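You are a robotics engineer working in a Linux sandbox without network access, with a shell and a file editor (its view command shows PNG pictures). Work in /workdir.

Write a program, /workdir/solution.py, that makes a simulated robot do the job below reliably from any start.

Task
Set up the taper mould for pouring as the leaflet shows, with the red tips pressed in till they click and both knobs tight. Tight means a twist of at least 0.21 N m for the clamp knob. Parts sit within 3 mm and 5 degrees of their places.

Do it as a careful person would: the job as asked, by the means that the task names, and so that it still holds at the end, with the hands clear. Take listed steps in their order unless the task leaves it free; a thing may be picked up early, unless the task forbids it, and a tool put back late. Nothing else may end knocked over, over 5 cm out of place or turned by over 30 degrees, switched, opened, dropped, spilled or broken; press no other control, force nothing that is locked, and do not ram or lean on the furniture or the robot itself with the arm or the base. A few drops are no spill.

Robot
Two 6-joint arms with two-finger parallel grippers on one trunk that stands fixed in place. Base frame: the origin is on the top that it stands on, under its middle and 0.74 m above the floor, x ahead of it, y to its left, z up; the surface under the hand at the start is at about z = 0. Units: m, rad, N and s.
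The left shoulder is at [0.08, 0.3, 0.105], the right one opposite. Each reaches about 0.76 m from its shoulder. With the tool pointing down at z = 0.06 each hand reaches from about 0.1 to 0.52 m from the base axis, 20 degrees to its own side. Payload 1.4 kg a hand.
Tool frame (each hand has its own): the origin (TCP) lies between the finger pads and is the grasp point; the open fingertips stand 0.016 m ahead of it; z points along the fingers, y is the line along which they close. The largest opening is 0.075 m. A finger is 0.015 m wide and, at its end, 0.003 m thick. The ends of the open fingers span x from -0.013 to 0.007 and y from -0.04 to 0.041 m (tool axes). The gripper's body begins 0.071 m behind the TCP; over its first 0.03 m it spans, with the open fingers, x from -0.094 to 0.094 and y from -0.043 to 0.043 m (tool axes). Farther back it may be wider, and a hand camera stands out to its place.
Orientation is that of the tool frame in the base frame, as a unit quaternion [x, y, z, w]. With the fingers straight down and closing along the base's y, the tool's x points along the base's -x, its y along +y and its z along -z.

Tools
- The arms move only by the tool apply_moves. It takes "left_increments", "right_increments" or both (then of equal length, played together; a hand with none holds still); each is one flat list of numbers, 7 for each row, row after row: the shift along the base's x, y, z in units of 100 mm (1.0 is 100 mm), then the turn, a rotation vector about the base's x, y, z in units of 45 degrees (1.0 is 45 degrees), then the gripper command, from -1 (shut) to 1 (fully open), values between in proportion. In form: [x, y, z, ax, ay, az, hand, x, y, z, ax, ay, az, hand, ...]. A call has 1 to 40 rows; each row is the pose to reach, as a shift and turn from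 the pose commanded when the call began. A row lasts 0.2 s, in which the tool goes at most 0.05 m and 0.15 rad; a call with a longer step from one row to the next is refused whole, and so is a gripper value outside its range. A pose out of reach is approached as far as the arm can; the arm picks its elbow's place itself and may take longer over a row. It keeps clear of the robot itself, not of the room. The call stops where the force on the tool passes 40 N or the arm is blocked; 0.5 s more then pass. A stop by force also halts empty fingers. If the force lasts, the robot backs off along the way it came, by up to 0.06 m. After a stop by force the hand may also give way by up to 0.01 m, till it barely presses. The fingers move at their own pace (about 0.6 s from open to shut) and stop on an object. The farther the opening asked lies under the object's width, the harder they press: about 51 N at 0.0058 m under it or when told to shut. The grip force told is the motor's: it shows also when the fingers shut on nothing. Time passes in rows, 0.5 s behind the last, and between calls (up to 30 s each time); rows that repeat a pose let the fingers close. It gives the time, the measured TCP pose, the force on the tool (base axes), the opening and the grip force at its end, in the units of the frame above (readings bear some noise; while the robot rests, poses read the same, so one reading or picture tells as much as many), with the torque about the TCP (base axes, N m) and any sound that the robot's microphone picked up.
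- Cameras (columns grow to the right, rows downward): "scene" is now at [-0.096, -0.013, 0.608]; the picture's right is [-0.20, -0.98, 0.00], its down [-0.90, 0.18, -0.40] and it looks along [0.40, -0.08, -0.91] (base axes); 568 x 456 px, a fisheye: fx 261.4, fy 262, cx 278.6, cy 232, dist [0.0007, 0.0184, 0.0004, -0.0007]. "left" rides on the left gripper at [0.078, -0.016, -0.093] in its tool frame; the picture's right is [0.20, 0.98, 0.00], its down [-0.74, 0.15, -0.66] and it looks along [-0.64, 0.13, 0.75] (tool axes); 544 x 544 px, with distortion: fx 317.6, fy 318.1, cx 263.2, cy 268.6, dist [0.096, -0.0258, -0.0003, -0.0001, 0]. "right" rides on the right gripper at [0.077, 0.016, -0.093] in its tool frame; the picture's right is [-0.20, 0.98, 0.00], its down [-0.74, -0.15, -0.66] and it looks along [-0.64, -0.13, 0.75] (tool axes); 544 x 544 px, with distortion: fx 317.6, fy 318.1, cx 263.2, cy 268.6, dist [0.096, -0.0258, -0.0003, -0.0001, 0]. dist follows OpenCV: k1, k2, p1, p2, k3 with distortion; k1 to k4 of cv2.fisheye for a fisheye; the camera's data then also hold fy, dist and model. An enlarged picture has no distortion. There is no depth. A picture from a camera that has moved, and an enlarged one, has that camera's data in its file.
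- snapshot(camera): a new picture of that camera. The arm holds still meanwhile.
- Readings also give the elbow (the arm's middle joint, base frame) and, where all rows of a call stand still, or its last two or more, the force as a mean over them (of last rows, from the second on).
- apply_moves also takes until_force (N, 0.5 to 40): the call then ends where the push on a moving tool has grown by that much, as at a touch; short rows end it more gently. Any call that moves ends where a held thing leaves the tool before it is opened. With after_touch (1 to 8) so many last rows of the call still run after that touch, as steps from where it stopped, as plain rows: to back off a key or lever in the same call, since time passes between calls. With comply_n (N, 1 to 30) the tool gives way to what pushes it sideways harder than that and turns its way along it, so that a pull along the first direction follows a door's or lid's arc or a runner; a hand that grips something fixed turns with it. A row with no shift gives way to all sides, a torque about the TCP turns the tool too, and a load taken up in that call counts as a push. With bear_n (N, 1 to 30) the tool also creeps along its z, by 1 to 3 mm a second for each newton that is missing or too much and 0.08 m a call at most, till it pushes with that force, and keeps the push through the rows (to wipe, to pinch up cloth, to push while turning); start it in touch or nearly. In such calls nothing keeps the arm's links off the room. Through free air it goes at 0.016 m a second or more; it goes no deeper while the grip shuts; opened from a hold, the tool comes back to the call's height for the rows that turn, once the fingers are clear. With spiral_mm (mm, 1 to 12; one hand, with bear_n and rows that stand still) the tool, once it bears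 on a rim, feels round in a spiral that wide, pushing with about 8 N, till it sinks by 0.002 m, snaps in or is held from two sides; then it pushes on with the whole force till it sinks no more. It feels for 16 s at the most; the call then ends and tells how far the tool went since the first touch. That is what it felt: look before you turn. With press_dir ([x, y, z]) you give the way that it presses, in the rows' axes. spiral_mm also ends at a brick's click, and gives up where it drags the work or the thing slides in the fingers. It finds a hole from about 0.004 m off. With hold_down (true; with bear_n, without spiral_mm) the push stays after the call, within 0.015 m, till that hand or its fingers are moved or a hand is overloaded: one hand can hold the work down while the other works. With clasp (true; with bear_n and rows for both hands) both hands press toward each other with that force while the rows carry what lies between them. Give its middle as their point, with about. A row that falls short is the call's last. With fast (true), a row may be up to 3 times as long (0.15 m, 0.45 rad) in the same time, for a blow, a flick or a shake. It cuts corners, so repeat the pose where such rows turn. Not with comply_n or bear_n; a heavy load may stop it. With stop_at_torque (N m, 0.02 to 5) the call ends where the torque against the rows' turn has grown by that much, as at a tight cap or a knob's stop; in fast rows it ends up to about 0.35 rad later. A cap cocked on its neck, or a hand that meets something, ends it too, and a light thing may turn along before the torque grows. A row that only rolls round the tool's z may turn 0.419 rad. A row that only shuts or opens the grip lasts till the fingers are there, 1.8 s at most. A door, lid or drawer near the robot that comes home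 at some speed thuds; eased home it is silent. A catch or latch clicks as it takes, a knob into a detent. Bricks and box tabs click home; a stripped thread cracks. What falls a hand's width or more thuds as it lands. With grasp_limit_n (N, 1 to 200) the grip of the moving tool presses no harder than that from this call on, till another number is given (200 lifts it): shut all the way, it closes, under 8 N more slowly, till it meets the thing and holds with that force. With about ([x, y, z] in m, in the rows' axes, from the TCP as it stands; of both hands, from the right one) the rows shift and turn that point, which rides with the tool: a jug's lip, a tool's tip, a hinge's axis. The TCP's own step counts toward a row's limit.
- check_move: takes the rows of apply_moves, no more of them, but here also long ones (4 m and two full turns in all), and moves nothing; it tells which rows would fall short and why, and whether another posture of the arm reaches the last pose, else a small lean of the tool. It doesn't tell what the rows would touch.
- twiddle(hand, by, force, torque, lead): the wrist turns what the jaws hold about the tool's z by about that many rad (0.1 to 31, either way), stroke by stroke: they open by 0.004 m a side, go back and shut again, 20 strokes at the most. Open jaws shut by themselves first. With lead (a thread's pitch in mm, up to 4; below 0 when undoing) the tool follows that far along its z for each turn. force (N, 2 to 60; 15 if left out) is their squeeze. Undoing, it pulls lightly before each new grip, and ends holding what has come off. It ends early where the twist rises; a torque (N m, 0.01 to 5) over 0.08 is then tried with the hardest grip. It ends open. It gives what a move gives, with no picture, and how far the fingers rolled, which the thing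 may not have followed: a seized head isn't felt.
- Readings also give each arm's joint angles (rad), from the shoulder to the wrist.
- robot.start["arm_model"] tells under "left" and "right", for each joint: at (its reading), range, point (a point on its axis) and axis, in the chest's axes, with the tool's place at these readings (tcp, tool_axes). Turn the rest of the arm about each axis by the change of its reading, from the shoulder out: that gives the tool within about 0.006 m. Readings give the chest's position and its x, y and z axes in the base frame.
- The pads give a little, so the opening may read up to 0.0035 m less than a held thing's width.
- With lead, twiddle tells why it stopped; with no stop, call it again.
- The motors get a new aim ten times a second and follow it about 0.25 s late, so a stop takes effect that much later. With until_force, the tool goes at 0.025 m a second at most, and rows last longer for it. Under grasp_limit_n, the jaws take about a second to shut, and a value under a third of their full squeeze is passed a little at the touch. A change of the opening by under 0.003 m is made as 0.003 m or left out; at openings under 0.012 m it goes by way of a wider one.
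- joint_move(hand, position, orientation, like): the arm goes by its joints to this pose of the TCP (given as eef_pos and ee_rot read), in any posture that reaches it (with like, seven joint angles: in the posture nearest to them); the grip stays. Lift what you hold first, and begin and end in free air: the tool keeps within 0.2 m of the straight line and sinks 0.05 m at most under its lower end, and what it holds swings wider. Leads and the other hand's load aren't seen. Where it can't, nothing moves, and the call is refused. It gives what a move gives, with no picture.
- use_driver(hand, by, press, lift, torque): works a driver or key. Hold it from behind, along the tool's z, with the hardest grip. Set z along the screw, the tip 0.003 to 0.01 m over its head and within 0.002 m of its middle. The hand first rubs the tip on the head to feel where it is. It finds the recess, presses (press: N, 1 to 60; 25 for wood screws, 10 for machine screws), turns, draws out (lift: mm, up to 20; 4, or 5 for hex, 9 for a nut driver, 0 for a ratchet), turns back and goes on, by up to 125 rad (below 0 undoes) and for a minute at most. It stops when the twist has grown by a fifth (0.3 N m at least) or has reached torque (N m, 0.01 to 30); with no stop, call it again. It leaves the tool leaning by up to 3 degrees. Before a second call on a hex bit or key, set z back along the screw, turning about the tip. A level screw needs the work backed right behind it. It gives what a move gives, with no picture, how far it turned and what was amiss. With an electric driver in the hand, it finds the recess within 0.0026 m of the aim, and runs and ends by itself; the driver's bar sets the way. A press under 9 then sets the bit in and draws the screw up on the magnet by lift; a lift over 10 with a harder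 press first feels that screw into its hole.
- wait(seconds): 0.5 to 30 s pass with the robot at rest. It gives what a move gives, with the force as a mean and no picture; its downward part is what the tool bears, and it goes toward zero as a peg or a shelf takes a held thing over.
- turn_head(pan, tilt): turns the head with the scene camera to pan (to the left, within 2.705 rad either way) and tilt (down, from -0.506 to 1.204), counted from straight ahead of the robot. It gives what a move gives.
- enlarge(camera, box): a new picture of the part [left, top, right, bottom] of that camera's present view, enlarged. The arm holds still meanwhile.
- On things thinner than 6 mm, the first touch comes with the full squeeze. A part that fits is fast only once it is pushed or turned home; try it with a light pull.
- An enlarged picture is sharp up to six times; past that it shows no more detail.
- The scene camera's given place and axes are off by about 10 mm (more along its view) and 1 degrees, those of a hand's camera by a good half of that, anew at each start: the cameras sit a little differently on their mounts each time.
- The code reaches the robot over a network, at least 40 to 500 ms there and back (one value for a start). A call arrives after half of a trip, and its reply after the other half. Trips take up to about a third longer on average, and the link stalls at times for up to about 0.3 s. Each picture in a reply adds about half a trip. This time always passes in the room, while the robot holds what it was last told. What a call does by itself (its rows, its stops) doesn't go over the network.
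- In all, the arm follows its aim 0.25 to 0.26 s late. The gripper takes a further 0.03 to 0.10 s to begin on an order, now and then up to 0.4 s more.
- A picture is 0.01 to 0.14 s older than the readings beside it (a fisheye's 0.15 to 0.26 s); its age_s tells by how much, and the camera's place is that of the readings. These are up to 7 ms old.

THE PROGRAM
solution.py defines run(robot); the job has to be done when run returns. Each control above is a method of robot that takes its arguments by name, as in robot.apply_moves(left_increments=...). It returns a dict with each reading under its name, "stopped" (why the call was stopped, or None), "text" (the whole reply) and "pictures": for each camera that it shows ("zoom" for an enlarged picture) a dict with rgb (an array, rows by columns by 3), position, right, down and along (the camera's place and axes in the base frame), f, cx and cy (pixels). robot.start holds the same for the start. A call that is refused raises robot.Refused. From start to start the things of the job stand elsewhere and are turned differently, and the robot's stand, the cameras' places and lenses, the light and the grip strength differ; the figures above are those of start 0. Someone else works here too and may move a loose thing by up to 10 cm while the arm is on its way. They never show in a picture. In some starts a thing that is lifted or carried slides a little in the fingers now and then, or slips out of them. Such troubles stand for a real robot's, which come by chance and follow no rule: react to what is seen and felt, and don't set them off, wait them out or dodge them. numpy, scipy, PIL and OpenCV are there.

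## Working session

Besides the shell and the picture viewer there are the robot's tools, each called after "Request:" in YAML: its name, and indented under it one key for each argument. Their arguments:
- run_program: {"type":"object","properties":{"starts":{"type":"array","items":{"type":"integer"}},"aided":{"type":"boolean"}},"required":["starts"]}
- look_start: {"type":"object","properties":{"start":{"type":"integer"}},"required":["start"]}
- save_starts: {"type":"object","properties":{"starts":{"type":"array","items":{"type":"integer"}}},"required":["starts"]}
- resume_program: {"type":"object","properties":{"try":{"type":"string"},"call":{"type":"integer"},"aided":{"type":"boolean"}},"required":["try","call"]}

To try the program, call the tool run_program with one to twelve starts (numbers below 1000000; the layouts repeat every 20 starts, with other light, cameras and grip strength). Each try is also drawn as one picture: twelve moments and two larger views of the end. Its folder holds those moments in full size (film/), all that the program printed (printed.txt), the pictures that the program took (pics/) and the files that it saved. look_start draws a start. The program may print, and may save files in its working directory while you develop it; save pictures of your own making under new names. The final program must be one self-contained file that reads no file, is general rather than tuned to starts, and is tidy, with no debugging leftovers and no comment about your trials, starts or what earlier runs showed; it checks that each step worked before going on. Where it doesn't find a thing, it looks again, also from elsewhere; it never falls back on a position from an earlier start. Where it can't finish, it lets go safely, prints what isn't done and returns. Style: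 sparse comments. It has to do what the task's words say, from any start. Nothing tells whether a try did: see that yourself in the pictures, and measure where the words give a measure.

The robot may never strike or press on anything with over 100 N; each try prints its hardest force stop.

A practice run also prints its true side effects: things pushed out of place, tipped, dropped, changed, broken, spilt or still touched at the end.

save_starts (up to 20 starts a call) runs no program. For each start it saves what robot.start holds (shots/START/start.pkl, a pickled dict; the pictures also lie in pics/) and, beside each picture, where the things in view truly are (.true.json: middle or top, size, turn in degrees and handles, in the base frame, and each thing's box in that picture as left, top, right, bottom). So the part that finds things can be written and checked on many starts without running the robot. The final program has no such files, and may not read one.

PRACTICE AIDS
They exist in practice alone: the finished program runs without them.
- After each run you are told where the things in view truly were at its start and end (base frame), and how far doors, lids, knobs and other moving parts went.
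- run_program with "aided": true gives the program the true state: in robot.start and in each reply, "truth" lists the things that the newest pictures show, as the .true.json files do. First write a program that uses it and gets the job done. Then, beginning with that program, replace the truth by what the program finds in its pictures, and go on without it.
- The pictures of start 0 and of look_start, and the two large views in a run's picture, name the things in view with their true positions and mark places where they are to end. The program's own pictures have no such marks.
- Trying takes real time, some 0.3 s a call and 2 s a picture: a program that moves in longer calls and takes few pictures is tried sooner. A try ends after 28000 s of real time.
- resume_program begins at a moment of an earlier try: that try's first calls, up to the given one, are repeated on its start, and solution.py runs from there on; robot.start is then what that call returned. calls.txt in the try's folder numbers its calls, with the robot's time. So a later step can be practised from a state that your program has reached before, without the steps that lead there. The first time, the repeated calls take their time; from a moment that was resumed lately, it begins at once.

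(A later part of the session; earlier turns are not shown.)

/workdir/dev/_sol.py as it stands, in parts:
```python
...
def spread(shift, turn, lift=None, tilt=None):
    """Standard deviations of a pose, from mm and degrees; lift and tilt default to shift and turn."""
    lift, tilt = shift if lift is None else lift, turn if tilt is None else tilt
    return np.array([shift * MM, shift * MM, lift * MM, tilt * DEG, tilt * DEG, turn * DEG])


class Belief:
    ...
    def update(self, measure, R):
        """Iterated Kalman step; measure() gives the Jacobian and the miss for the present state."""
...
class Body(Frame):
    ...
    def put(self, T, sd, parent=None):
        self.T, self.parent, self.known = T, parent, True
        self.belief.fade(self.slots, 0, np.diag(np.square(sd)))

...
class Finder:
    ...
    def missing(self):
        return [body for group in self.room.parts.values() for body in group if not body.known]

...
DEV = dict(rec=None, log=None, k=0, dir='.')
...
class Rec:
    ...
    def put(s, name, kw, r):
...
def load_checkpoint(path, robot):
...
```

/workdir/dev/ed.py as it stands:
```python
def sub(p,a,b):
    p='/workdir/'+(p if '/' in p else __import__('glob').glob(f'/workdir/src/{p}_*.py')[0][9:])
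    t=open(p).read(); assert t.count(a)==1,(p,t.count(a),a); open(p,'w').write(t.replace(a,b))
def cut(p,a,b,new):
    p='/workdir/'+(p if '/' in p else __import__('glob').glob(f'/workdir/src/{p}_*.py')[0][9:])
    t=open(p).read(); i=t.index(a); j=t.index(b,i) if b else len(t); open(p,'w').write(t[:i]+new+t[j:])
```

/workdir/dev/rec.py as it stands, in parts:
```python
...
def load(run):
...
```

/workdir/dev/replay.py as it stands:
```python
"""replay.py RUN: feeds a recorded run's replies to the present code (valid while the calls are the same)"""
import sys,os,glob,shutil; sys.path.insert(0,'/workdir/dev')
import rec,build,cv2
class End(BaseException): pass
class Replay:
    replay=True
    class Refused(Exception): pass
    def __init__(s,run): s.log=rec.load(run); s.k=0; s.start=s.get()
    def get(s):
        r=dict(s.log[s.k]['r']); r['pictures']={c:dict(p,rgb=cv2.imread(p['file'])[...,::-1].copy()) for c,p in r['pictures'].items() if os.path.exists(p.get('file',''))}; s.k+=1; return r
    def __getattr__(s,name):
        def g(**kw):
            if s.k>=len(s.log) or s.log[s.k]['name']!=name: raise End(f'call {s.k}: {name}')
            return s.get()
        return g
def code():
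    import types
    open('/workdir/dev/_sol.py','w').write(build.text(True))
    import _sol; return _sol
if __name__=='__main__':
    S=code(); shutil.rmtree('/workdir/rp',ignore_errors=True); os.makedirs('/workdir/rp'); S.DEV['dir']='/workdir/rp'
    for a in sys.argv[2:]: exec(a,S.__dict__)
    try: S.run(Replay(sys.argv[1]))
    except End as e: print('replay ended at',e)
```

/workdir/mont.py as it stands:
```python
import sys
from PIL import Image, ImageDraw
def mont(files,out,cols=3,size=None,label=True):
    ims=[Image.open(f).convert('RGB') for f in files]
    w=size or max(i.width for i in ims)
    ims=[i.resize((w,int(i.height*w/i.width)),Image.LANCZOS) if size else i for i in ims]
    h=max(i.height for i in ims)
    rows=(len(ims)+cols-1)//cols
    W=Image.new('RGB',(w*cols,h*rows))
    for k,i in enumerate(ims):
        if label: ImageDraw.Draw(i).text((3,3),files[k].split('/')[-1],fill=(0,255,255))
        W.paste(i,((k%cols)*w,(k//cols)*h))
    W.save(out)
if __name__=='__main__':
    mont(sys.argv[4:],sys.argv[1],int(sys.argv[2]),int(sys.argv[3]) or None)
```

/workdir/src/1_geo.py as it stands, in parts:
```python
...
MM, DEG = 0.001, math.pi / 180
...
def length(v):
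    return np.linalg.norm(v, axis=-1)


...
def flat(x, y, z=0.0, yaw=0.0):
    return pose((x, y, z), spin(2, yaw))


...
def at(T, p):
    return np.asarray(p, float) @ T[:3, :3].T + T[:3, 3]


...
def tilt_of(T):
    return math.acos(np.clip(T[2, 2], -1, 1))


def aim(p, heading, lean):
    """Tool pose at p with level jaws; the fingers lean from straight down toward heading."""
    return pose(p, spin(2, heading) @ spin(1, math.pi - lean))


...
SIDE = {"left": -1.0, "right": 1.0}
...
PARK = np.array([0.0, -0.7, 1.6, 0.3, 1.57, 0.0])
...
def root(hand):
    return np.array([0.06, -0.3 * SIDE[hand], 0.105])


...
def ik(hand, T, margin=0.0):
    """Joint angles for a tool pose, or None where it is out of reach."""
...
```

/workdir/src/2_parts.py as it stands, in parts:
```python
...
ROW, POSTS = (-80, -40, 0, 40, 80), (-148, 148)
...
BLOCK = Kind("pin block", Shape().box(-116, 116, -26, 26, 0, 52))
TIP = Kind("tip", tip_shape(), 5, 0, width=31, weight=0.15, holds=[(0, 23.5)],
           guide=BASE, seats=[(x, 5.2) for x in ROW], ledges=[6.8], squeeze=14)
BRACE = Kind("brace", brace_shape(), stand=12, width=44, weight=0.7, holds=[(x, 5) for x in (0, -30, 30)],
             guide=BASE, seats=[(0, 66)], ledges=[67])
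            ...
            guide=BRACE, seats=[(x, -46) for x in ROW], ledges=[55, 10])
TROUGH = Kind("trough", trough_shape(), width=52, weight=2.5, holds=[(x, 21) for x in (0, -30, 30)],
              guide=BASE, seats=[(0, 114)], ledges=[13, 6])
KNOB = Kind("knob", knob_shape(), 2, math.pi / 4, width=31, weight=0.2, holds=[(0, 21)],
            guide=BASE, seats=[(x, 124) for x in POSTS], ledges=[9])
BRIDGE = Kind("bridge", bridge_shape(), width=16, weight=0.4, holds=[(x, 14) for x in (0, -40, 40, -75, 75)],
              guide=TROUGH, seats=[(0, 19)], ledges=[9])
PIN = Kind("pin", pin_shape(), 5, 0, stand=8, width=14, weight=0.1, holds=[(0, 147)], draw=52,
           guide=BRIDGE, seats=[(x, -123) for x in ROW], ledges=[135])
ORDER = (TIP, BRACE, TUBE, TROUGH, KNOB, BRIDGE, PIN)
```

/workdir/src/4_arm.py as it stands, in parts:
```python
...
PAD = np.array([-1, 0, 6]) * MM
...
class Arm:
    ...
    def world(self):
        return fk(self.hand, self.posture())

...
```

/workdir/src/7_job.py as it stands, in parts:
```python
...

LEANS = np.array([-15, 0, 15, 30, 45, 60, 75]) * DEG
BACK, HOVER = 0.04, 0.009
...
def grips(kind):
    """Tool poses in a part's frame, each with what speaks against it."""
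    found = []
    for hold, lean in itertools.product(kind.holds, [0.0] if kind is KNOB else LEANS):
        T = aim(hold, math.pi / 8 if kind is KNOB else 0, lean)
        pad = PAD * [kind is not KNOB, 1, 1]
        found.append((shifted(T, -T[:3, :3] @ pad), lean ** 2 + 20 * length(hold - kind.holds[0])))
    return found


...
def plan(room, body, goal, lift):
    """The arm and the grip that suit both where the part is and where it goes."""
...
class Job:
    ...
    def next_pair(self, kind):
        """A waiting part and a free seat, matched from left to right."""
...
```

Request:
run_program:
  starts: [10,11,12,13,15,16,17,18,19]
  aided: true

```text
start 10: the program ran to its end; ended at 23 s after 25 calls; force stops 0; side effects: none; picture: runs/020_start10/film.png
truly, at the start (base frame, m): mould base middle [0.256, 0.258, 0.068], turned -84.0 degrees; mould tube middle [0.278, 0.673, 0.06], turned -90.0 degrees; wick pin middle [0.192, 0.02, 0.085], turned -86.0 degrees; mould tube middle [0.278, 0.625, 0.06], turned -90.0 degrees; wick pin middle [0.195, -0.025, 0.085], turned -86.0 degrees; mould tube middle [0.278, 0.577, 0.06], turned -90.0 degrees; wick pin middle [0.198, -0.07, 0.085], turned -86.0 degrees; mould tube middle [0.278, 0.529, 0.06], turned -90.0 degrees; wick pin middle [0.201, -0.114, 0.085], turned -86.0 degrees; mould tube middle [0.278, 0.481, 0.06], turned -90.0 degrees; wick pin middle [0.204, -0.159, 0.085], turned -86.0 degrees; tube brace middle [0.375, 0.071, 0.017], turned -91.0 degrees; pouring trough middle [0.381, 0.444, 0.014], turned -93.0 degrees; wick bridge middle [-0.026, 0.352, 0.006], turned 94.0 degrees; mould tip middle [0.178, 0.544, 0.012], turned 121.0 degrees; mould tip middle [0.113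, 0.722, 0.012], turned -77.0 degrees
truly, at the end (base frame, m): mould base middle [0.256, 0.258, 0.068], turned -84.0 degrees; mould tube middle [0.278, 0.673, 0.06], turned -90.0 degrees; wick pin middle [0.192, 0.02, 0.085], turned -86.0 degrees; mould tube middle [0.278, 0.625, 0.06], turned -90.0 degrees; wick pin middle [0.195, -0.025, 0.085], turned -86.0 degrees; mould tube middle [0.278, 0.577, 0.06], turned -90.0 degrees; wick pin middle [0.198, -0.07, 0.085], turned -86.0 degrees; mould tube middle [0.278, 0.529, 0.06], turned -90.0 degrees; wick pin middle [0.201, -0.114, 0.085], turned -86.0 degrees; mould tube middle [0.278, 0.481, 0.06], turned -90.0 degrees; wick pin middle [0.204, -0.159, 0.085], turned -86.0 degrees; tube brace middle [0.375, 0.071, 0.017], turned -91.0 degrees; pouring trough middle [0.381, 0.444, 0.014], turned -93.0 degrees; wick bridge middle [-0.026, 0.352, 0.006], turned 94.0 degrees; mould tip middle [0.178, 0.544, 0.012], turned 121.0 degrees; mould tip middle [0.113, 0.722, 0.012], turned -77.0 degrees
Not done: until tip

start 11: the program ran to its end; ended at 21 s after 25 calls; force stops 0; side effects: none; picture: runs/020_start11/film.png
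truly, at the start (base frame, m): mould base middle [0.288, -0.03, 0.068], turned -90.0 degrees; mould tube middle [0.337, 0.373, 0.06], turned -88.0 degrees; wick pin middle [0.189, -0.315, 0.085], turned -58.0 degrees; mould tube middle [0.338, 0.325, 0.06], turned -88.0 degrees; wick pin middle [0.213, -0.353, 0.085], turned -58.0 degrees; mould tube middle [0.34, 0.277, 0.06], turned -88.0 degrees; wick pin middle [0.237, -0.391, 0.085], turned -58.0 degrees; mould tube middle [0.341, 0.229, 0.06], turned -88.0 degrees; wick pin middle [0.26, -0.429, 0.085], turned -58.0 degrees; mould tube middle [0.342, 0.181, 0.06], turned -88.0 degrees; wick pin middle [0.284, -0.468, 0.085], turned -58.0 degrees; tube brace middle [0.437, -0.194, 0.017], turned -97.0 degrees; pouring trough middle [0.435, 0.192, 0.014], turned -88.0 degrees; wick bridge middle [0.358, -0.067, 0.006], turned -89.0 degrees; mould tip middle [0.207, 0.193, 0.012], turned 152.0 degrees; mould tip middle [0.261, 0.293, 0.012], turned 169.0 degrees
truly, at the end (base frame, m): mould base middle [0.288, -0.03, 0.068], turned -90.0 degrees; mould tube middle [0.337, 0.373, 0.06], turned -88.0 degrees; wick pin middle [0.189, -0.315, 0.085], turned -58.0 degrees; mould tube middle [0.338, 0.325, 0.06], turned -88.0 degrees; wick pin middle [0.213, -0.353, 0.085], turned -58.0 degrees; mould tube middle [0.34, 0.277, 0.06], turned -88.0 degrees; wick pin middle [0.237, -0.391, 0.085], turned -58.0 degrees; mould tube middle [0.341, 0.229, 0.06], turned -88.0 degrees; wick pin middle [0.26, -0.429, 0.085], turned -58.0 degrees; mould tube middle [0.342, 0.181, 0.06], turned -88.0 degrees; wick pin middle [0.284, -0.468, 0.085], turned -58.0 degrees; tube brace middle [0.437, -0.194, 0.017], turned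 -97.0 degrees; pouring trough middle [0.435, 0.192, 0.014], turned -88.0 degrees; wick bridge middle [0.358, -0.067, 0.006], turned -89.0 degrees; mould tip middle [0.207, 0.193, 0.012], turned 152.0 degrees; mould tip middle [0.261, 0.293, 0.012], turned 169.0 degrees
Not done: until tip

start 12: the program ran to its end; ended at 45 s after 45 calls; force stops 0; side effects: none; picture: runs/020_start12/film.png
truly, at the start (base frame, m): mould base middle [0.285, 0.007, 0.068], turned -93.0 degrees; mould tube middle [0.391, 0.344, 0.06], turned -79.0 degrees; wick pin middle [0.303, -0.256, 0.085], turned -95.0 degrees; mould tube middle [0.4, 0.297, 0.06], turned -79.0 degrees; wick pin middle [0.282, -0.295, 0.085], turned -113.0 degrees; mould tube middle [0.409, 0.25, 0.06], turned -79.0 degrees; wick pin middle [0.261, -0.335, 0.085], turned -133.0 degrees; mould tube middle [0.418, 0.202, 0.06], turned -79.0 degrees; mould tube middle [0.427, 0.155, 0.06], turned -79.0 degrees; tube brace middle [0.489, -0.276, 0.017], turned -96.0 degrees; pouring trough middle [0.499, 0.154, 0.014], turned -92.0 degrees; wick bridge middle [0.414, -0.046, 0.006], turned -87.0 degrees; mould tip middle [0.119, 0.115, 0.012], turned -27.0 degrees; mould tip middle [0.243, 0.305, 0.012], turned 72.0 degrees; mould tip middle [0.232, 0.233, 0.012], turned 144.0 degrees; mould tip middle [0.102, 0.421, 0.012], turned -90.0 degrees
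truly, at the end (base frame, m): mould base middle [0.285, 0.007, 0.068], turned -93.0 degrees; mould tube middle [0.391, 0.344, 0.06], turned -79.0 degrees; wick pin middle [0.303, -0.256, 0.085], turned -95.0 degrees; mould tube middle [0.4, 0.297, 0.06], turned -79.0 degrees; wick pin middle [0.282, -0.295, 0.085], turned -113.0 degrees; mould tube middle [0.409, 0.25, 0.06], turned -79.0 degrees; wick pin middle [0.261, -0.335, 0.085], turned -133.0 degrees; mould tube middle [0.418, 0.202, 0.06], turned -79.0 degrees; wick pin middle [0.24, -0.376, 0.085], turned -116.0 degrees; mould tube middle [0.427, 0.155, 0.06], turned -79.0 degrees; wick pin middle [0.219, -0.415, 0.085], turned -118.0 degrees; tube brace middle [0.489, -0.276, 0.017], turned -96.0 degrees; pouring trough middle [0.499, 0.154, 0.014], turned -92.0 degrees; wick bridge middle [0.414, -0.046, 0.006], turned -87.0 degrees; mould tip middle [0.119, 0.115, 0.012], turned -27.0 degrees; mould tip middle [0.243, 0.305, 0.012], turned 72.0 degrees
Not done: until tip

start 13: the program ran to its end; ended at 22 s after 25 calls; force stops 0; side effects: none; picture: runs/020_start13/film.png
truly, at the start (base frame, m): mould base middle [0.275, 0.046, 0.068], turned -88.0 degrees; mould tube middle [0.394, 0.447, 0.06], turned -96.0 degrees; wick pin middle [0.365, -0.165, 0.085], turned -80.0 degrees; mould tube middle [0.389, 0.399, 0.06], turned -96.0 degrees; wick pin middle [0.373, -0.21, 0.085], turned -80.0 degrees; mould tube middle [0.384, 0.352, 0.06], turned -96.0 degrees; wick pin middle [0.381, -0.254, 0.085], turned -80.0 degrees; mould tube middle [0.379, 0.304, 0.06], turned -96.0 degrees; wick pin middle [0.39, -0.298, 0.085], turned -80.0 degrees; mould tube middle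 [0.374, 0.256, 0.06], turned -96.0 degrees; wick pin middle [0.398, -0.343, 0.085], turned -80.0 degrees; tube brace middle [0.48, -0.115, 0.017], turned -89.0 degrees; pouring trough middle [0.48, 0.254, 0.014], turned -85.0 degrees; wick bridge middle [0.393, 0.096, 0.006], turned 83.0 degrees; mould tip middle [0.228, 0.27, 0.012], turned 146.0 degrees; mould tip middle [0.167, 0.517, 0.012], turned -46.0 degrees
truly, at the end (base frame, m): mould base middle [0.275, 0.046, 0.068], turned -88.0 degrees; mould tube middle [0.394, 0.447, 0.06], turned -96.0 degrees; wick pin middle [0.365, -0.165, 0.085], turned -80.0 degrees; mould tube middle [0.389, 0.399, 0.06], turned -96.0 degrees; wick pin middle [0.373, -0.21, 0.085], turned -80.0 degrees; mould tube middle [0.384, 0.352, 0.06], turned -96.0 degrees; wick pin middle [0.381, -0.254, 0.085], turned -80.0 degrees; mould tube middle [0.379, 0.304, 0.06], turned -96.0 degrees; wick pin middle [0.39, -0.298, 0.085], turned -80.0 degrees; mould tube middle [0.374, 0.256, 0.06], turned -96.0 degrees; wick pin middle [0.398, -0.343, 0.085], turned -80.0 degrees; tube brace middle [0.48, -0.115, 0.017], turned -89.0 degrees; pouring trough middle [0.48, 0.254, 0.014], turned -85.0 degrees; wick bridge middle [0.393, 0.096, 0.006], turned 83.0 degrees; mould tip middle [0.228, 0.27, 0.012], turned 146.0 degrees; mould tip middle [0.151, 0.417, 0.012], turned 6.0 degrees
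Not done: until tip

start 15: the program ran to its end; ended at 39 s after 44 calls; force stops 0; side effects: none; picture: runs/020_start15/film.png
truly, at the start (base frame, m): mould base middle [0.282, 0.065, 0.068], turned -87.0 degrees; mould tube middle [0.389, 0.476, 0.06], turned -89.0 degrees; wick pin middle [0.362, -0.208, 0.085], turned -100.0 degrees; mould tube middle [0.39, 0.428, 0.06], turned -89.0 degrees; wick pin middle [0.354, -0.252, 0.085], turned -100.0 degrees; mould tube middle [0.391, 0.38, 0.06], turned -89.0 degrees; wick pin middle [0.346, -0.296, 0.085], turned -100.0 degrees; mould tube middle [0.392, 0.332, 0.06], turned -89.0 degrees; wick pin middle [0.338, -0.341, 0.085], turned -100.0 degrees; mould tube middle [0.393, 0.284, 0.06], turned -89.0 degrees; wick pin middle [0.33, -0.385, 0.085], turned -100.0 degrees; tube brace middle [0.484, -0.153, 0.017], turned -94.0 degrees; pouring trough middle [0.483, 0.212, 0.014], turned -91.0 degrees; wick bridge middle [0.385, 0.108, 0.006], turned 75.0 degrees; mould tip middle [0.079, 0.435, 0.012], turned 152.0 degrees; mould tip middle [0.152, 0.111, 0.012], turned 172.0 degrees
truly, at the end (base frame, m): mould base middle [0.282, 0.065, 0.068], turned -87.0 degrees; mould tube middle [0.389, 0.476, 0.06], turned -89.0 degrees; wick pin middle [0.362, -0.208, 0.085], turned -100.0 degrees; mould tube middle [0.39, 0.428, 0.06], turned -89.0 degrees; wick pin middle [0.354, -0.252, 0.085], turned -100.0 degrees; mould tube middle [0.391, 0.38, 0.06], turned -89.0 degrees; wick pin middle [0.346, -0.296, 0.085], turned -100.0 degrees; mould tube middle [0.392, 0.332, 0.06], turned -89.0 degrees; wick pin middle [0.338, -0.341, 0.085], turned -100.0 degrees; mould tube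 middle [0.393, 0.284, 0.06], turned -89.0 degrees; wick pin middle [0.33, -0.385, 0.085], turned -100.0 degrees; tube brace middle [0.484, -0.153, 0.017], turned -94.0 degrees; pouring trough middle [0.483, 0.212, 0.014], turned -91.0 degrees; wick bridge middle [0.385, 0.108, 0.006], turned 75.0 degrees; mould tip middle [0.079, 0.435, 0.012], turned 152.0 degrees; mould tip middle [0.488, 0.564, 0.012], turned -86.0 degrees
Not done: until tip

start 16: the program ran to its end; ended at 20 s after 25 calls; force stops 0; side effects: none; picture: runs/020_start16/film.png
truly, at the start (base frame, m): mould base middle [0.342, 0.036, 0.068], turned -90.0 degrees; wick pin middle [0.377, -0.21, 0.085], turned -104.0 degrees; wick pin middle [0.366, -0.253, 0.085], turned -104.0 degrees; mould tube middle [0.344, 0.428, 0.06], turned -97.0 degrees; wick pin middle [0.355, -0.297, 0.085], turned -104.0 degrees; mould tube middle [0.337, 0.38, 0.06], turned -97.0 degrees; wick pin middle [0.344, -0.341, 0.085], turned -104.0 degrees; mould tube middle [0.331, 0.333, 0.06], turned -97.0 degrees; wick pin middle [0.333, -0.384, 0.085], turned -104.0 degrees; tube brace middle [0.472, -0.102, 0.017], turned -93.0 degrees; pouring trough middle [0.492, 0.249, 0.014], turned -94.0 degrees; wick bridge middle [0.41, 0.183, 0.006], turned 90.0 degrees; mould tip middle [0.354, 0.253, 0.012], turned 164.0 degrees; mould tip middle [0.236, 0.151, 0.012], turned 103.0 degrees; mould tip middle [0.143, 0.079, 0.012], turned 154.0 degrees; mould tip middle [0.189, -0.01, 0.012], turned 77.0 degrees
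truly, at the end (base frame, m): mould base middle [0.342, 0.036, 0.068], turned -90.0 degrees; mould tube middle [0.356, 0.523, 0.06], turned -97.0 degrees; wick pin middle [0.377, -0.21, 0.085], turned -104.0 degrees; mould tube middle [0.35, 0.475, 0.06], turned -97.0 degrees; wick pin middle [0.366, -0.253, 0.085], turned -104.0 degrees; mould tube middle [0.344, 0.428, 0.06], turned -97.0 degrees; wick pin middle [0.355, -0.297, 0.085], turned -104.0 degrees; mould tube middle [0.337, 0.38, 0.06], turned -97.0 degrees; wick pin middle [0.344, -0.341, 0.085], turned -104.0 degrees; mould tube middle [0.331, 0.333, 0.06], turned -97.0 degrees; wick pin middle [0.333, -0.384, 0.085], turned -104.0 degrees; tube brace middle [0.472, -0.102, 0.017], turned -93.0 degrees; pouring trough middle [0.492, 0.249, 0.014], turned -94.0 degrees; wick bridge middle [0.41, 0.183, 0.006], turned 90.0 degrees; mould tip middle [0.154, 0.411, 0.012], turned -79.0 degrees; mould tip middle [0.354, 0.253, 0.012], turned 164.0 degrees
Not done: until tip

start 17: the program ran to its end; ended at 46 s after 44 calls; force stops 0; side effects: none; picture: runs/020_start17/film.png
truly, at the start (base frame, m): mould base middle [0.21, 0.078, 0.068], turned 109.0 degrees; mould tube middle [0.366, 0.427, 0.06], turned -92.0 degrees; wick pin middle [0.397, -0.196, 0.085], turned -77.0 degrees; mould tube middle [0.364, 0.379, 0.06], turned -92.0 degrees; wick pin middle [0.396, -0.242, 0.085], turned -102.0 degrees; mould tube middle [0.362, 0.331, 0.06], turned -92.0 degrees; wick pin middle [0.399, -0.288, 0.085], turned -91.0 degrees; mould tube middle [0.36, 0.283, 0.06], turned -92.0 degrees; wick pin middle [0.398, -0.333, 0.085], turned -90.0 degrees; mould tube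 middle [0.358, 0.235, 0.06], turned -92.0 degrees; wick pin middle [0.397, -0.378, 0.085], turned -91.0 degrees; tube brace middle [0.485, -0.163, 0.017], turned -94.0 degrees; pouring trough middle [0.469, 0.331, 0.014], turned 89.0 degrees; wick bridge middle [0.385, 0.005, 0.006], turned -104.0 degrees; mould tip middle [0.245, 0.577, 0.012], turned 40.0 degrees; mould tip middle [0.294, 0.355, 0.012], turned 15.0 degrees
truly, at the end (base frame, m): mould base middle [0.21, 0.078, 0.068], turned 109.0 degrees; mould tube middle [0.366, 0.427, 0.06], turned -92.0 degrees; wick pin middle [0.397, -0.196, 0.085], turned -77.0 degrees; mould tube middle [0.364, 0.379, 0.06], turned -92.0 degrees; wick pin middle [0.396, -0.242, 0.085], turned -102.0 degrees; mould tube middle [0.362, 0.331, 0.06], turned -92.0 degrees; wick pin middle [0.399, -0.288, 0.085], turned -91.0 degrees; mould tube middle [0.36, 0.283, 0.06], turned -92.0 degrees; wick pin middle [0.399, -0.333, 0.085], turned -91.0 degrees; mould tube middle [0.358, 0.235, 0.06], turned -92.0 degrees; wick pin middle [0.398, -0.378, 0.085], turned -91.0 degrees; tube brace middle [0.485, -0.163, 0.017], turned -94.0 degrees; pouring trough middle [0.469, 0.331, 0.014], turned 89.0 degrees; wick bridge middle [0.385, 0.005, 0.006], turned -104.0 degrees; mould tip middle [0.245, 0.577, 0.012], turned 40.0 degrees; mould tip middle [0.294, 0.355, 0.012], turned 15.0 degrees
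Not done: until tip

start 18: the program ran to its end; ended at 59 s after 57 calls; force stops 0; side effects: none; picture: runs/020_start18/film.png
truly, at the start (base frame, m): mould base middle [0.197, 0.136, 0.068], turned 90.0 degrees; mould tube middle [0.288, 0.537, 0.06], turned -93.0 degrees; wick pin middle [0.29, -0.059, 0.085], turned -83.0 degrees; wick pin middle [0.294, -0.103, 0.085], turned -81.0 degrees; wick pin middle [0.296, -0.151, 0.085], turned -73.0 degrees; mould tube middle [0.281, 0.394, 0.06], turned -93.0 degrees; wick pin middle [0.301, -0.193, 0.085], turned -63.0 degrees; mould tube middle [0.278, 0.346, 0.06], turned -93.0 degrees; wick pin middle [0.305, -0.239, 0.085], turned -68.0 degrees; tube brace middle [0.395, -0.032, 0.017], turned -90.0 degrees; pouring trough middle [0.396, 0.374, 0.014], turned -92.0 degrees; wick bridge middle [0.278, 0.129, 0.006], turned -87.0 degrees; mould tip middle [0.0, 0.198, 0.012], turned 78.0 degrees; mould tip middle [0.203, 0.611, 0.012], turned 90.0 degrees; mould tip middle [-0.009, 0.49, 0.012], turned 126.0 degrees; mould tip middle [0.191, 0.518, 0.012], turned -153.0 degrees
truly, at the end (base frame, m): mould base middle [0.197, 0.136, 0.068], turned 90.0 degrees; mould tube middle [0.288, 0.537, 0.06], turned -93.0 degrees; wick pin middle [0.29, -0.059, 0.085], turned -83.0 degrees; mould tube middle [0.286, 0.489, 0.06], turned -93.0 degrees; wick pin middle [0.294, -0.103, 0.085], turned -81.0 degrees; mould tube middle [0.283, 0.441, 0.06], turned -93.0 degrees; wick pin middle [0.296, -0.151, 0.085], turned -73.0 degrees; mould tube middle [0.281, 0.394, 0.06], turned -93.0 degrees; wick pin middle [0.301, -0.193, 0.085], turned -63.0 degrees; mould tube middle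 [0.278, 0.346, 0.06], turned -93.0 degrees; wick pin middle [0.305, -0.239, 0.085], turned -68.0 degrees; tube brace middle [0.395, -0.032, 0.017], turned -90.0 degrees; pouring trough middle [0.396, 0.374, 0.014], turned -92.0 degrees; wick bridge middle [0.278, 0.129, 0.006], turned -87.0 degrees; mould tip middle [0.0, 0.198, 0.012], turned 78.0 degrees; mould tip middle [0.203, 0.611, 0.012], turned 90.0 degrees
Not done: until tip

start 19: the program ran to its end; ended at 60 s after 48 calls; force stops 0; side effects: none; picture: runs/020_start19/film.png
truly, at the start (base frame, m): mould base middle [0.323, 0.267, 0.068], turned -87.0 degrees; mould tube middle [0.378, 0.685, 0.06], turned -88.0 degrees; wick pin middle [0.341, 0.001, 0.085], turned -123.0 degrees; mould tube middle [0.379, 0.637, 0.06], turned -88.0 degrees; wick pin middle [0.317, -0.036, 0.085], turned -123.0 degrees; mould tube middle [0.381, 0.589, 0.06], turned -88.0 degrees; wick pin middle [0.292, -0.074, 0.085], turned -123.0 degrees; wick pin middle [0.268, -0.112, 0.085], turned -123.0 degrees; mould tube middle [0.384, 0.493, 0.06], turned -88.0 degrees; wick pin middle [0.243, -0.15, 0.085], turned -123.0 degrees; tube brace middle [0.475, 0.097, 0.017], turned -86.0 degrees; pouring trough middle [0.472, 0.445, 0.014], turned -87.0 degrees; wick bridge middle [0.407, 0.203, 0.006], turned -92.0 degrees; mould tip middle [0.247, 0.764, 0.012], turned -172.0 degrees; mould tip middle [0.109, 0.656, 0.012], turned 1.0 degrees; mould tip middle [0.264, 0.642, 0.012], turned -135.0 degrees
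truly, at the end (base frame, m): mould base middle [0.323, 0.267, 0.068], turned -87.0 degrees; mould tube middle [0.378, 0.685, 0.06], turned -88.0 degrees; wick pin middle [0.341, 0.001, 0.085], turned -123.0 degrees; mould tube middle [0.379, 0.637, 0.06], turned -88.0 degrees; wick pin middle [0.317, -0.036, 0.085], turned -123.0 degrees; mould tube middle [0.381, 0.589, 0.06], turned -88.0 degrees; wick pin middle [0.292, -0.074, 0.085], turned -123.0 degrees; mould tube middle [0.382, 0.541, 0.06], turned -88.0 degrees; wick pin middle [0.268, -0.112, 0.085], turned -123.0 degrees; mould tube middle [0.384, 0.493, 0.06], turned -88.0 degrees; wick pin middle [0.243, -0.15, 0.085], turned -123.0 degrees; tube brace middle [0.475, 0.097, 0.017], turned -86.0 degrees; pouring trough middle [0.472, 0.445, 0.014], turned -87.0 degrees; wick bridge middle [0.407, 0.203, 0.006], turned -92.0 degrees; mould tip middle [0.264, 0.642, 0.012], turned -135.0 degrees; mould tip middle [0.205, 0.376, 0.012], turned -54.0 degrees
Not done: until tip
```

```bash
cd /workdir/dev; cat > t_c.py <<'E'
from replay import *
S=code(); globals().update({k:v for k,v in S.__dict__.items() if not k.startswith('__')}); DEV['dir']='/workdir/rp'
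def first(k):
    d=[f for f in glob.glob(f'/workdir/runs/0[12][890]_start{k}/cp*.pkl') if (k==14)==('018' in f)]
    return load_checkpoint(sorted(d)[0],None)
if __name__=='__main__':
  for k in range(20):
    job=first(k); room=job.room
    print(k,[b.kind.name for b in job.finder.missing()],'knobs',[(b.T[:2,3]/MM).round().tolist() for b in room.parts[KNOB]])
E
python3 t_c.py
```

```text
0 [] knobs [[76.0, -583.0], [163.0, -674.0]]
1 [] knobs [[252.0, -169.0], [215.0, -373.0]]
2 [] knobs [[239.0, -241.0], [384.0, -459.0]]
3 [] knobs [[192.0, -255.0], [111.0, 20.0]]
4 [] knobs [[396.0, -92.0], [121.0, -147.0]]
5 [] knobs [[106.0, -568.0], [176.0, -371.0]]
6 [] knobs [[92.0, -124.0], [316.0, -544.0]]
7 [] knobs [[163.0, -110.0], [335.0, -580.0]]
8 ['bridge'] knobs [[234.0, -168.0], [323.0, -503.0]]
9 [] knobs [[401.0, -175.0], [189.0, -374.0]]
10 [] knobs [[163.0, 246.0], [123.0, -84.0]]
11 [] knobs [[180.0, -23.0], [359.0, -414.0]]
12 ['tip'] knobs [[373.0, -189.0], [130.0, -50.0]]
13 [] knobs [[150.0, -294.0], [181.0, 22.0]]
14 [] knobs [[223.0, -166.0], [131.0, 46.0]]
15 ['tip'] knobs [[147.0, -210.0], [166.0, -46.0]]
16 [] knobs [[184.0, -174.0], [545.0, -354.0]]
17 ['tip'] knobs [[226.0, -161.0], [213.0, -262.0]]
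18 ['pin block', 'pin', 'pin', 'pin', 'pin', 'pin'] knobs [[91.0, 132.0], [133.0, -116.0]]
19 ['tip'] knobs [[184.0, 257.0], [132.0, 105.0]]
```

```bash
cd /workdir/dev && cat > t_c2.py <<'E'
from t_c import *
import json
for k in (8,12,15,17,18,19):
    room=first(k).room
    kind={8:'wick bridge',18:'wick pin'}.get(k,'mould tip')
    T=[]
    for f in glob.glob(f'/workdir/shots/{k}/pics/*.true.json'):
        j=json.load(open(f)); j=j['things'] if isinstance(j,dict) else j
        T+=[tuple(np.round(t['centre'][:2],3)) for t in j if t['name']==kind]
    print(k,[(b.T[:2,3]/MM).round().tolist() for b in room.parts[TIP] if b.known] if kind=='mould tip' else '',np.array(sorted(set(T))).tolist())
    print(''.join(l for l in open(glob.glob(f'/workdir/runs/0[12][90]_start{k}/notes.txt')[0]) if ('see#' in l and (kind.split()[1] in l or k==18 and 'block' in l)) or 'walls' in l)[:1100])
E
python3 t_c2.py; ls ../runs/020_start12/pics | tail -30 | tr '\n' ' '
```

```text
8  [[0.143, 0.015]]
[12 10s] walls 762.0000000000008 678.0000000000014 -542.9999999999997

12 [[116.0, 139.0], [195.0, 82.0], [227.0, 259.0], [236.0, 331.0]] [[0.102, 0.421], [0.119, 0.115], [0.232, 0.233], [0.243, 0.305]]
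[12 10s] walls 732.0000000000008 582.0000000000013 -602.9999999999998
[20 10s]   see#8 scene tip n=58 shown=1.00 share=1.00 chi=7 [-6.4  4.3  0.1] [ 0. -0.  0.]
[21 10s]   see#9 scene tip n=58 shown=1.00 share=1.00 chi=6 [-4.4  0.3  0.1] [ 0. -0.  0.]
[22 10s]   see#10 scene tip n=59 shown=1.00 share=1.00 chi=2 [-2.   6.4  0. ] [ 0. -0.  0.]
[23 10s]   see#11 scene tip n=58 shown=1.00 share=0.98 chi=2 [-1.3  5.9  0. ] [ 0. -0.  0.]

15 [[159.0, 119.0], [173.0, 407.0], [325.0, 465.0], [502.0, 567.0]] [[0.079, 0.435], [0.152, 0.111]]
[12 10s] walls 750.0000000000008 663.0000000000015 -539.9999999999997
[19 10s]   see#7 scene tip n=58 shown=1.00 share=0.99 chi=5 [-2.6  0.5  0.1] [0. 0. 0.]
[20 10s]   see#8 scene tip n=33 shown=0.57 share=1.00 chi=3 [-7.4  0.9 -0. ] [0.  0.  0.1]
[21 10s]   see#9 scene tip n=58 shown=1.00 share=1.00 chi=3 [-1.4  4.9 -0.2] [ 0. -0.  0.]
[22 10s]   see#10 scene tip n=35 shown=0.60 share=1.00 chi=3 [-13.   -6.6  -0.2] [0.  0.  0.1]

17 [[276.0, 355.0], [225.0, 576.0], [157.0, 352.0], [332.0, 574.0]] [[0.245, 0.577], [0.294, 0.355]]
[12 10s] walls 717.0000000000007 648.0000000000014 -563.9999999999997
[19 10s]   see#7 scene tip n=58 shown=1.00 share=1.00 chi=3 [ 5.   6.1 -0.1] [ 0. -0. -0.]
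[20 10s]   see#8 scene tip n=59 shown=1.00 share=0.94 chi=2 [ 4.4 11.5 -0.1] [ 0.  -0.  -0.1]
[21 10s]   see#9 scene tip n=28 shown=0.48 share=0.97 chi=2 [-1.7  2.4 -0.1] [0. 0. 0.]
[22 10s]   see#10 scene tip n=58 shown=1.00 share=1.00 chi=4 [ 6.5 10.5 -0.1] [ 0. -0. -0.]

18  [[0.29, -0.059], [0.294, -0.103], [0.296, -0.151], [0.301, -0.193], [0.305, -0.239]]
[12 10s] walls 651.0000000000007 756.0000000000015 -464.9999999999996
[14 10s]   see#2 scene pin block n=305 shown=1.00 share=0.48 chi=2 [0.4 3.5 1.5] [-0.2  0.1  0.2]
[15 10s]   see#3 scene pin block n=305 shown=1.00 share=0.43 chi=1 [ 2.1  1.4 -0.8] [ 0.1 -0.1  0.6]
[16 10s]   see#4 scene pin block n=305 shown=1.00 share=0.48 chi=10 [45.5  4.2  1.6] [-0.2  0.1  0.2]
[17 10s]   see#5 scene pin block n=294 shown=0.96 share=0.27 chi=13 [-47.5 -32.6   0. ] [-0.   0.2 -2.3]
[39 36s]   see#16 scene pin block n=305 shown=1.00 share=0.48 chi=5 [-0.1  0.2  2. ] [-0.1  0.1 -0.3]
[40 36s]   see#17 scene pin block n=305 shown=1.00 share=0.47 chi=16 [45.1  0.9  2.2] [-0.1  0.1 -0.3]
[41 36s]   see#18 scene pin block n=305 shown=1.00 share=0.42 chi=1 [ 2.  -0.  -0.9] [ 0.  -0.1  0.1]
[42 36s]   see#19 scene pin block n=305 shown=1.00 share=0.22 chi=8 [ -7.7 -36.4   0.4] [ 0.   0.  -1.4]
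[54 52s]   see#21 scene pin block n=305 shown=1.00 share=0.48 chi=5 [-0.4  0.2  2. ] [-0.1  0.1 -0.2]
[55 52s]   see#22 scene pin block n=305 shown=1.00 share=0.42 chi=0 [ 1.4 -2.6 -0.4] [ 0. -0.  0.]
[56 52s]   
19 [[215.0, 383.0], [122.0, 664.0], [276.0, 648.0], [261.0, 770.0]] [[0.109, 0.656], [0.247, 0.764], [0.264, 0.642]]
[12 11s] walls 765.0000000000008 876.0000000000016 -356.99999999999955
[20 11s]   see#8 scene tip n=58 shown=1.00 share=0.98 chi=2 [ 1.7  3.1 -0.1] [ 0. -0. -0.]
[21 11s]   see#9 scene tip n=59 shown=1.00 share=0.93 chi=3 [ 1.6 -4.  -0.3] [ 0. -0. -0.]
[22 11s]   see#10 scene tip n=59 shown=1.00 share=0.99 chi=3 [ -3.  -10.2  -0.2] [ 0. -0.  0.]
[23 11s]   see#11 scene tip n=58 shown=1.00 share=1.00 chi=3 [ -3.1 -13.7  -0.1] [ 0. -0.  0.]

033_zoom.json 033_zoom.png 034_zoom.json 034_zoom.png 035_zoom.json 035_zoom.png 036_zoom.json 036_zoom.png 037_zoom.json 037_zoom.png 038_zoom.json 038_zoom.png 039_zoom.json 039_zoom.png 044_zoom.json 044_zoom.png 045_zoom.json 045_zoom.png 046_zoom.json 046_zoom.png 047_zoom.json 047_zoom.png 048_zoom.json 048_zoom.png 049_zoom.json 049_zoom.png 050_zoom.json 050_zoom.png 051_zoom.json 051_zoom.png 
```

```bash
cd /workdir && f() { ls runs/$1/pics/*scene.png | sed -n 2p; }; python3 mont.py pics/m.png 3 568 $(f 019_start8) $(f 020_start12) $(f 020_start17) $(f 020_start19) $(f 020_start18) $(ls runs/020_start18/pics/*zoom.png | sed -n 10p)
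```

```text
(no output)
```

View /workdir/pics/m.png

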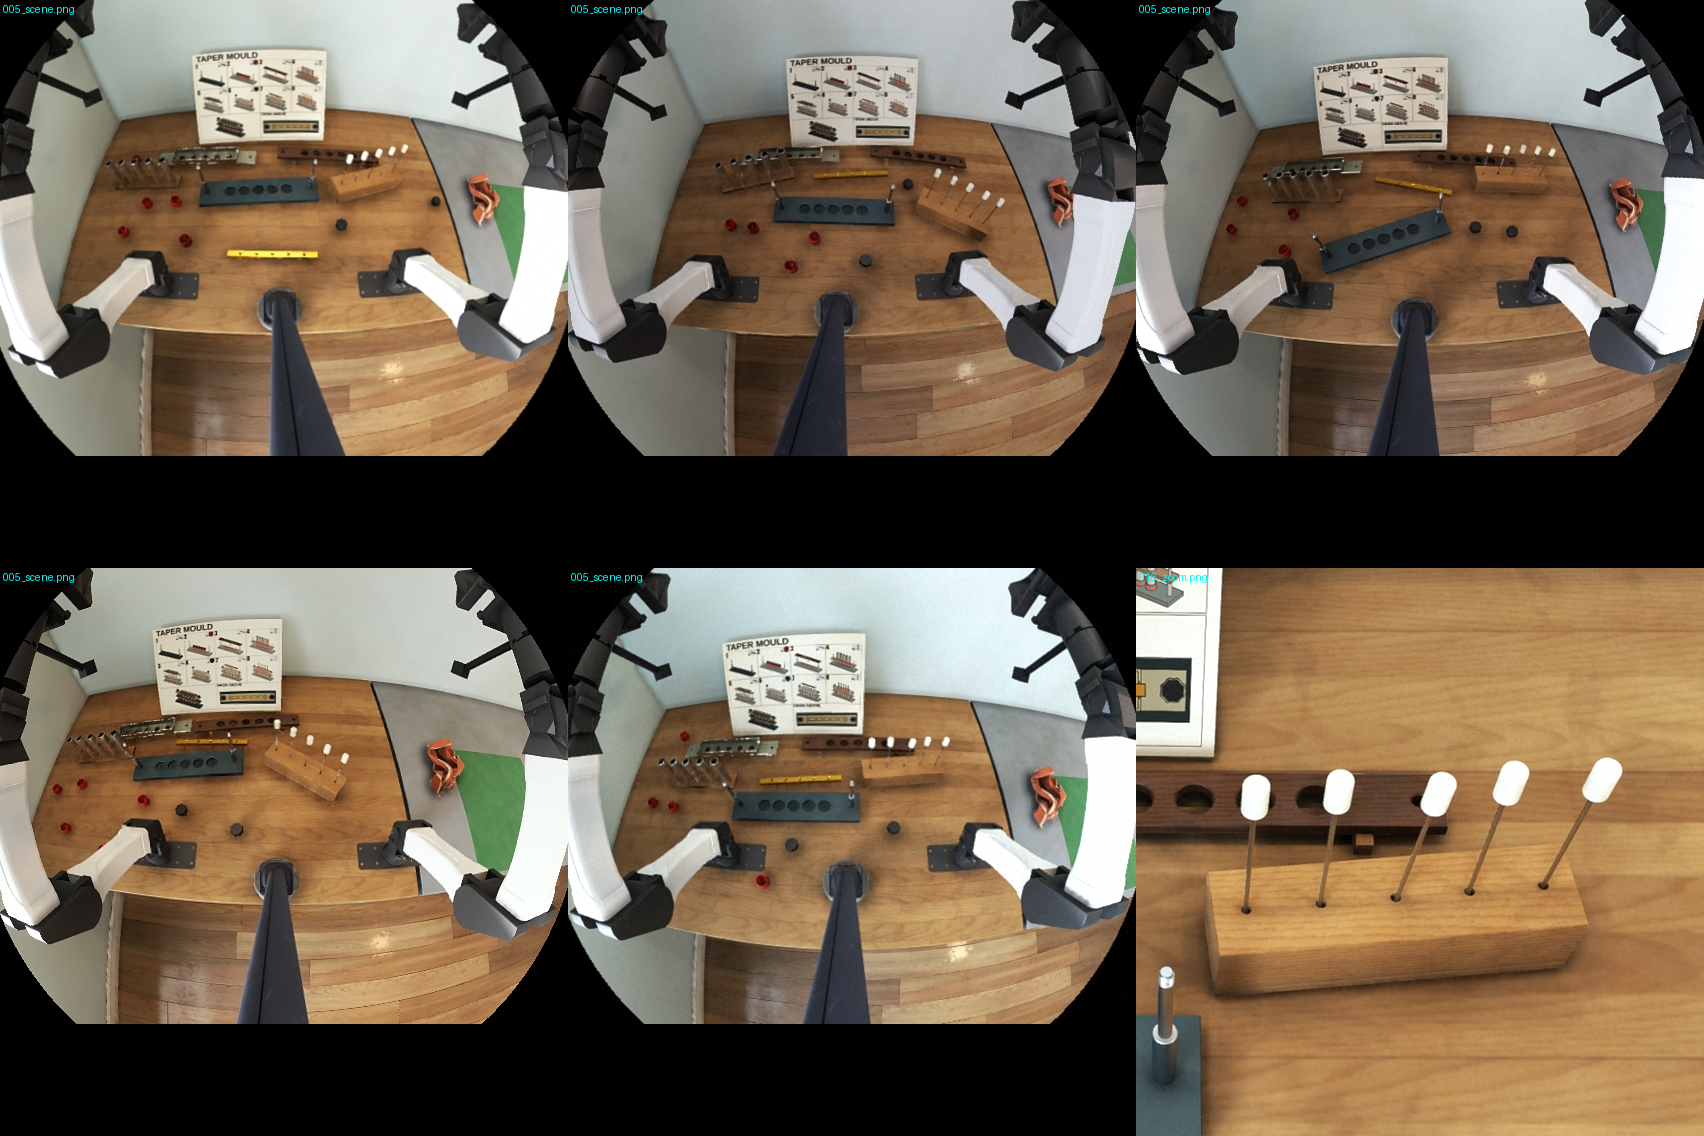

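```bash
cd /workdir/dev && python3 - <<'E'
from ed import *
sub('2',"holds=[(x, 5) for x in (0, -30, 30)]","holds=[(x, 8) for x in range(-90, 91, 30)]")
sub('2',"holds=[(x, 21) for x in (0, -30, 30)]","holds=[(x, 23) for x in range(-60, 61, 20)]")
sub('2',"holds=[(x, 14) for x in (0, -40, 40, -75, 75)]","holds=[(x, 14.5) for x in range(-80, 81, 20)]")
sub('7',"LEANS = np.array([-15, 0, 15, 30, 45, 60, 75]) * DEG","LEANS = np.array([-20, -10, 0, 10, 20, 30, 40, 50, 62, 75]) * DEG")
sub('7',"lean ** 2 + 20 * length(hold - kind.holds[0])","lean ** 2 + 8 * kind.weight * abs(hold[0]) + 20 * (kind.holds[0][2] - hold[2])")
E
cat > t_p.py <<'E'
from t_c import *
import time,json
EXTRA={8:(BRIDGE,flat(.155,.015,0,-91*DEG)),12:(TIP,flat(.102,.421)),15:(TIP,flat(.079,.435)),17:(TIP,flat(.09,.45)),19:(TIP,flat(.07,.58))}
def prepared(k):
    job=first(k); room=job.room
    for a in room.arms: a.q=PARK.copy(); a.errors*=0; a.calibrated=True
    if k in EXTRA:
        for b in room.parts[EXTRA[k][0]]:
            if not b.known: b.put(EXTRA[k][1],spread(1,1))
    if k==18:
        room.parts[BLOCK][0].put(flat(.297,-.149,0,-85*DEG),spread(1,1))
        for b in room.parts[PIN]: b.known=True
    return job
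if __name__=='__main__':
  for k in [int(a) for a in sys.argv[1:]] or range(20):
    job=prepared(k); room=job.room; out=[]; t=time.time()
    for kind in ORDER:
        out.append(kind.name[:3].upper())
        while not all(b.seated for b in room.parts[kind]):
            body,guide,seat=job.next_pair(kind)
            cost,arm,G=plan(room,body,guide.world()@seat,kind.ledges[0]+HOVER+.01)
            hold=at(G,PAD)
            out.append(f'{arm.hand[0]}{180-tilt_of(G)/DEG:.0f}'+(f'@{hold[0]/MM:.0f}' if kind.long else '')+(f'({cost:.0f})' if cost>6 else '') if cost<1e9 else '**X**')
            body.put(seat,spread(1,1),guide); body.seated=True
    print(k,*out,'%.0fs'%(time.time()-t),flush=True)
E
python3 t_p.py
```

```text
0 TIP l30 r30 r20 r10 r0 BRA r10@-90 TUB l40 r40 r40 r40 r40 TRO l40@40 KNO **X** **X** BRI l40@80(9) PIN r50(7) r62(8) r62(10) r62(10) r50(11) 4s
1 TIP l10 l10 l20 r10 l30 BRA r30@90 TUB l30 l30 l30 l30 r50 TRO l40@0 KNO **X** **X** BRI l40@80(16) PIN r62(7) r50(7) r50(7) r50(7) r62(7) 5s
2 TIP l10 l20 l10 l10 l30(7) BRA r20@-90 TUB l30 l30 l30 l30 l30 TRO l30@0 KNO **X** **X** BRI l40@-80(10) PIN l62(7) r62(7) r62(7) r62(7) r62(6) 5s
3 TIP l20 l10 l10 l10 l30 BRA l20@60(15) TUB l30 l20 l20 l30 l30 TRO l30@0 KNO **X** **X** BRI r40@-80(9) PIN l62(7) l62(8) r62(7) r62(7) r62(6) 5s
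4 TIP l0 l10 l10 l10 l40(7) BRA l30@90 TUB l30 l20 l30 l30 l30 TRO l30@0 KNO **X** **X** BRI l30@-20(9) PIN l62(7) r50(6) r50(6) r50(6) r50(6) 6s
5 TIP r20 l40(8) r0 r0 r0 BRA r20@-90 TUB l40 r40 r40 r40 r40 TRO l40@60 KNO **X** **X** BRI l40@80(10) PIN r50(8) r62(7) r62(7) r62(8) r62(8) 5s
6 TIP l10 l10 l20 l20 l30 BRA r20@-60 TUB l30 l30 l30 l30 r50 TRO l40@0 KNO **X** **X** BRI r30@40(9) PIN r50(6) r50(6) r50(6) r50(7) r62(7) 5s
7 TIP l20 l0 l10 l10 l30 BRA r30@30 TUB l30 l30 l30 l30 l30 TRO l30@0 KNO **X** **X** BRI r30@0(9) PIN r62(7) r50(7) r50(6) r50 r50 5s
8 TIP l20 l10 l10 l20 l30 BRA r40@60 TUB l30 l30 l30 l30 l30 TRO l30@-20 KNO **X** **X** BRI l40@20(9) PIN l62(7) r62(7) r62(7) r62(7) r62(7) 4s
9 TIP l10 l10 l20 l20 l30 BRA r30@90 TUB l30 l30 l30 l30 r50 TRO l30@0 KNO **X** **X** BRI l30@20(9) PIN r50(7) r50(6) r50(7) r50(7) r62(7) 5s
10 TIP l10 l30 l10 l10 l30 BRA l30@-90 TUB l30 l20 l20 l20 l20 TRO l20@60 KNO **X** **X** BRI **X** PIN l62(9) l62(8) l62(8) l62(8) r62(8) 4s
11 TIP l10 l10 l10 l20 l30 BRA r30@30 TUB l30 l30 l30 l30 r40 TRO l30@0 KNO **X** **X** BRI **X** PIN l62(7) l75(9) r50(6) r50(6) r62(7) 6s
12 TIP l10 l10 l10 l10 l30 BRA r20@-90 TUB l30 l30 l30 l30 l30 TRO l40@60 KNO **X** **X** BRI r30@0(9) PIN l62(7) r50(7) r50(7) r50(6) r50(7) 6s
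13 TIP l20 l10 l10 l10 l30 BRA r30@30 TUB l30 l30 l20 l30 l30 TRO l30@0 KNO **X** **X** BRI r30@-20(9) PIN r62(7) r50(7) r50(6) r50(6) r62(6) 5s
14 TIP l0 l0 l10 l20 l30 BRA r30@30 TUB l30 l30 l30 l30 l30 TRO l30@20 KNO **X** **X** BRI l30@0(9) PIN l62(7) r62(7) r62(7) r62(7) r62(7) 5s
15 TIP l30 l0 l10 l10 l30 BRA r20@-90 TUB l30 l20 l20 l30 l30 TRO r50@-60(7) KNO **X** **X** BRI l30@-40(9) PIN l62(8) r62(7) r50(7) r50(6) r62(6) 5s
16 TIP l10 l10 l10 r10 l30 BRA r30@30 TUB l30 l20 l30 l30 l30 TRO l30@20(8) KNO **X** **X** BRI l40@60(11) PIN l62(7) r62(7) r50(7) r50(7) r62(6) 5s
17 TIP l0 l0 l0 l40 l30(8) BRA **X** TUB l30 l30 l20 l30 l30 TRO l20@60 KNO **X** **X** BRI l30@0(9) PIN r62(7) r50(7) r50(6) r50(6) r62(7) 5s
18 TIP l10 l20 l0 l10 l30(7) BRA l30@-60 TUB l30 l20 l20 l30 l30 TRO l10@60 KNO **X** **X** BRI l30@-80(9) PIN r62(9) r62(8) r50(7) r50(6) r50 4s
19 TIP l30 l10 l10 l10 l30 BRA l30@-90 TUB l30 l30 l50 l20 l20 TRO l30@60 KNO **X** **X** BRI l30@80(13) PIN l62(7) l62(8) l62(8) l62(8) l62(8) 3s
```

```bash
cd /workdir/dev && cat > t_k.py <<'E'
from t_p import *
def zmax(r,h,lean=0,m=.01):
    ok=[z for z in np.arange(.05,.3,.002) if ik('right',aim((.06+r,-.3,z),h*DEG,lean*DEG),m) is not None]
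    return (round(max(ok)/MM) if ok else 0)
for lean in (0,10,20):
  print('lean',lean)
  for r in (.1,.15,.2,.25,.3,.35,.4,.45): print(r,[zmax(r,h,lean) for h in (0,30,60,90,110)])
for k in range(20):
    room=prepared(k).room
    print(k,[[round(length(at(room.base.T,(x*MM,0,0))[:2]-root(h)[:2])/MM) for h in SIDE] for x in POSTS],end='; ')
E
python3 t_k.py
```

```text
lean 0
0.1 [146, 144, 136, 124, 112]
0.15 [166, 164, 160, 152, 144]
0.2 [176, 174, 174, 168, 164]
0.25 [176, 176, 176, 176, 174]
0.3 [166, 166, 170, 174, 176]
0.35 [144, 146, 154, 162, 166]
0.4 [108, 114, 126, 140, 148]
0.45 [0, 56, 78, 102, 114]
lean 10
0.1 [166, 160, 142, 118, 100]
0.15 [194, 188, 172, 148, 132]
0.2 [210, 204, 188, 166, 150]
0.25 [214, 210, 194, 174, 158]
0.3 [210, 206, 192, 172, 156]
0.35 [196, 192, 180, 160, 146]
0.4 [170, 166, 154, 138, 124]
0.45 [128, 124, 114, 100, 88]
lean 20
0.1 [190, 174, 138, 100, 0]
0.15 [226, 212, 176, 136, 112]
0.2 [246, 234, 200, 156, 130]
0.25 [256, 244, 210, 166, 136]
0.3 [256, 244, 212, 164, 134]
0.35 [248, 236, 202, 154, 120]
0.4 [228, 216, 182, 132, 96]
0.45 [192, 182, 148, 94, 54]
0 [[684, 190], [409, 300]]; 1 [[565, 308], [335, 493]]; 2 [[485, 355], [311, 585]]; 3 [[429, 401], [285, 643]]; 4 [[474, 286], [247, 523]]; 5 [[672, 229], [400, 341]]; 6 [[553, 259], [329, 473]]; 7 [[456, 286], [250, 539]]; 8 [[489, 361], [295, 577]]; 9 [[554, 273], [317, 473]]; 10 [[284, 473], [223, 739]]; 11 [[523, 266], [289, 486]]; 12 [[467, 286], [257, 533]]; 13 [[461, 303], [245, 543]]; 14 [[484, 343], [268, 555]]; 15 [[444, 323], [235, 564]]; 16 [[494, 331], [302, 558]]; 17 [[406, 301], [118, 523]]; 18 [[340, 317], [141, 600]]; 19 [[328, 507], [292, 768]]; 
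```

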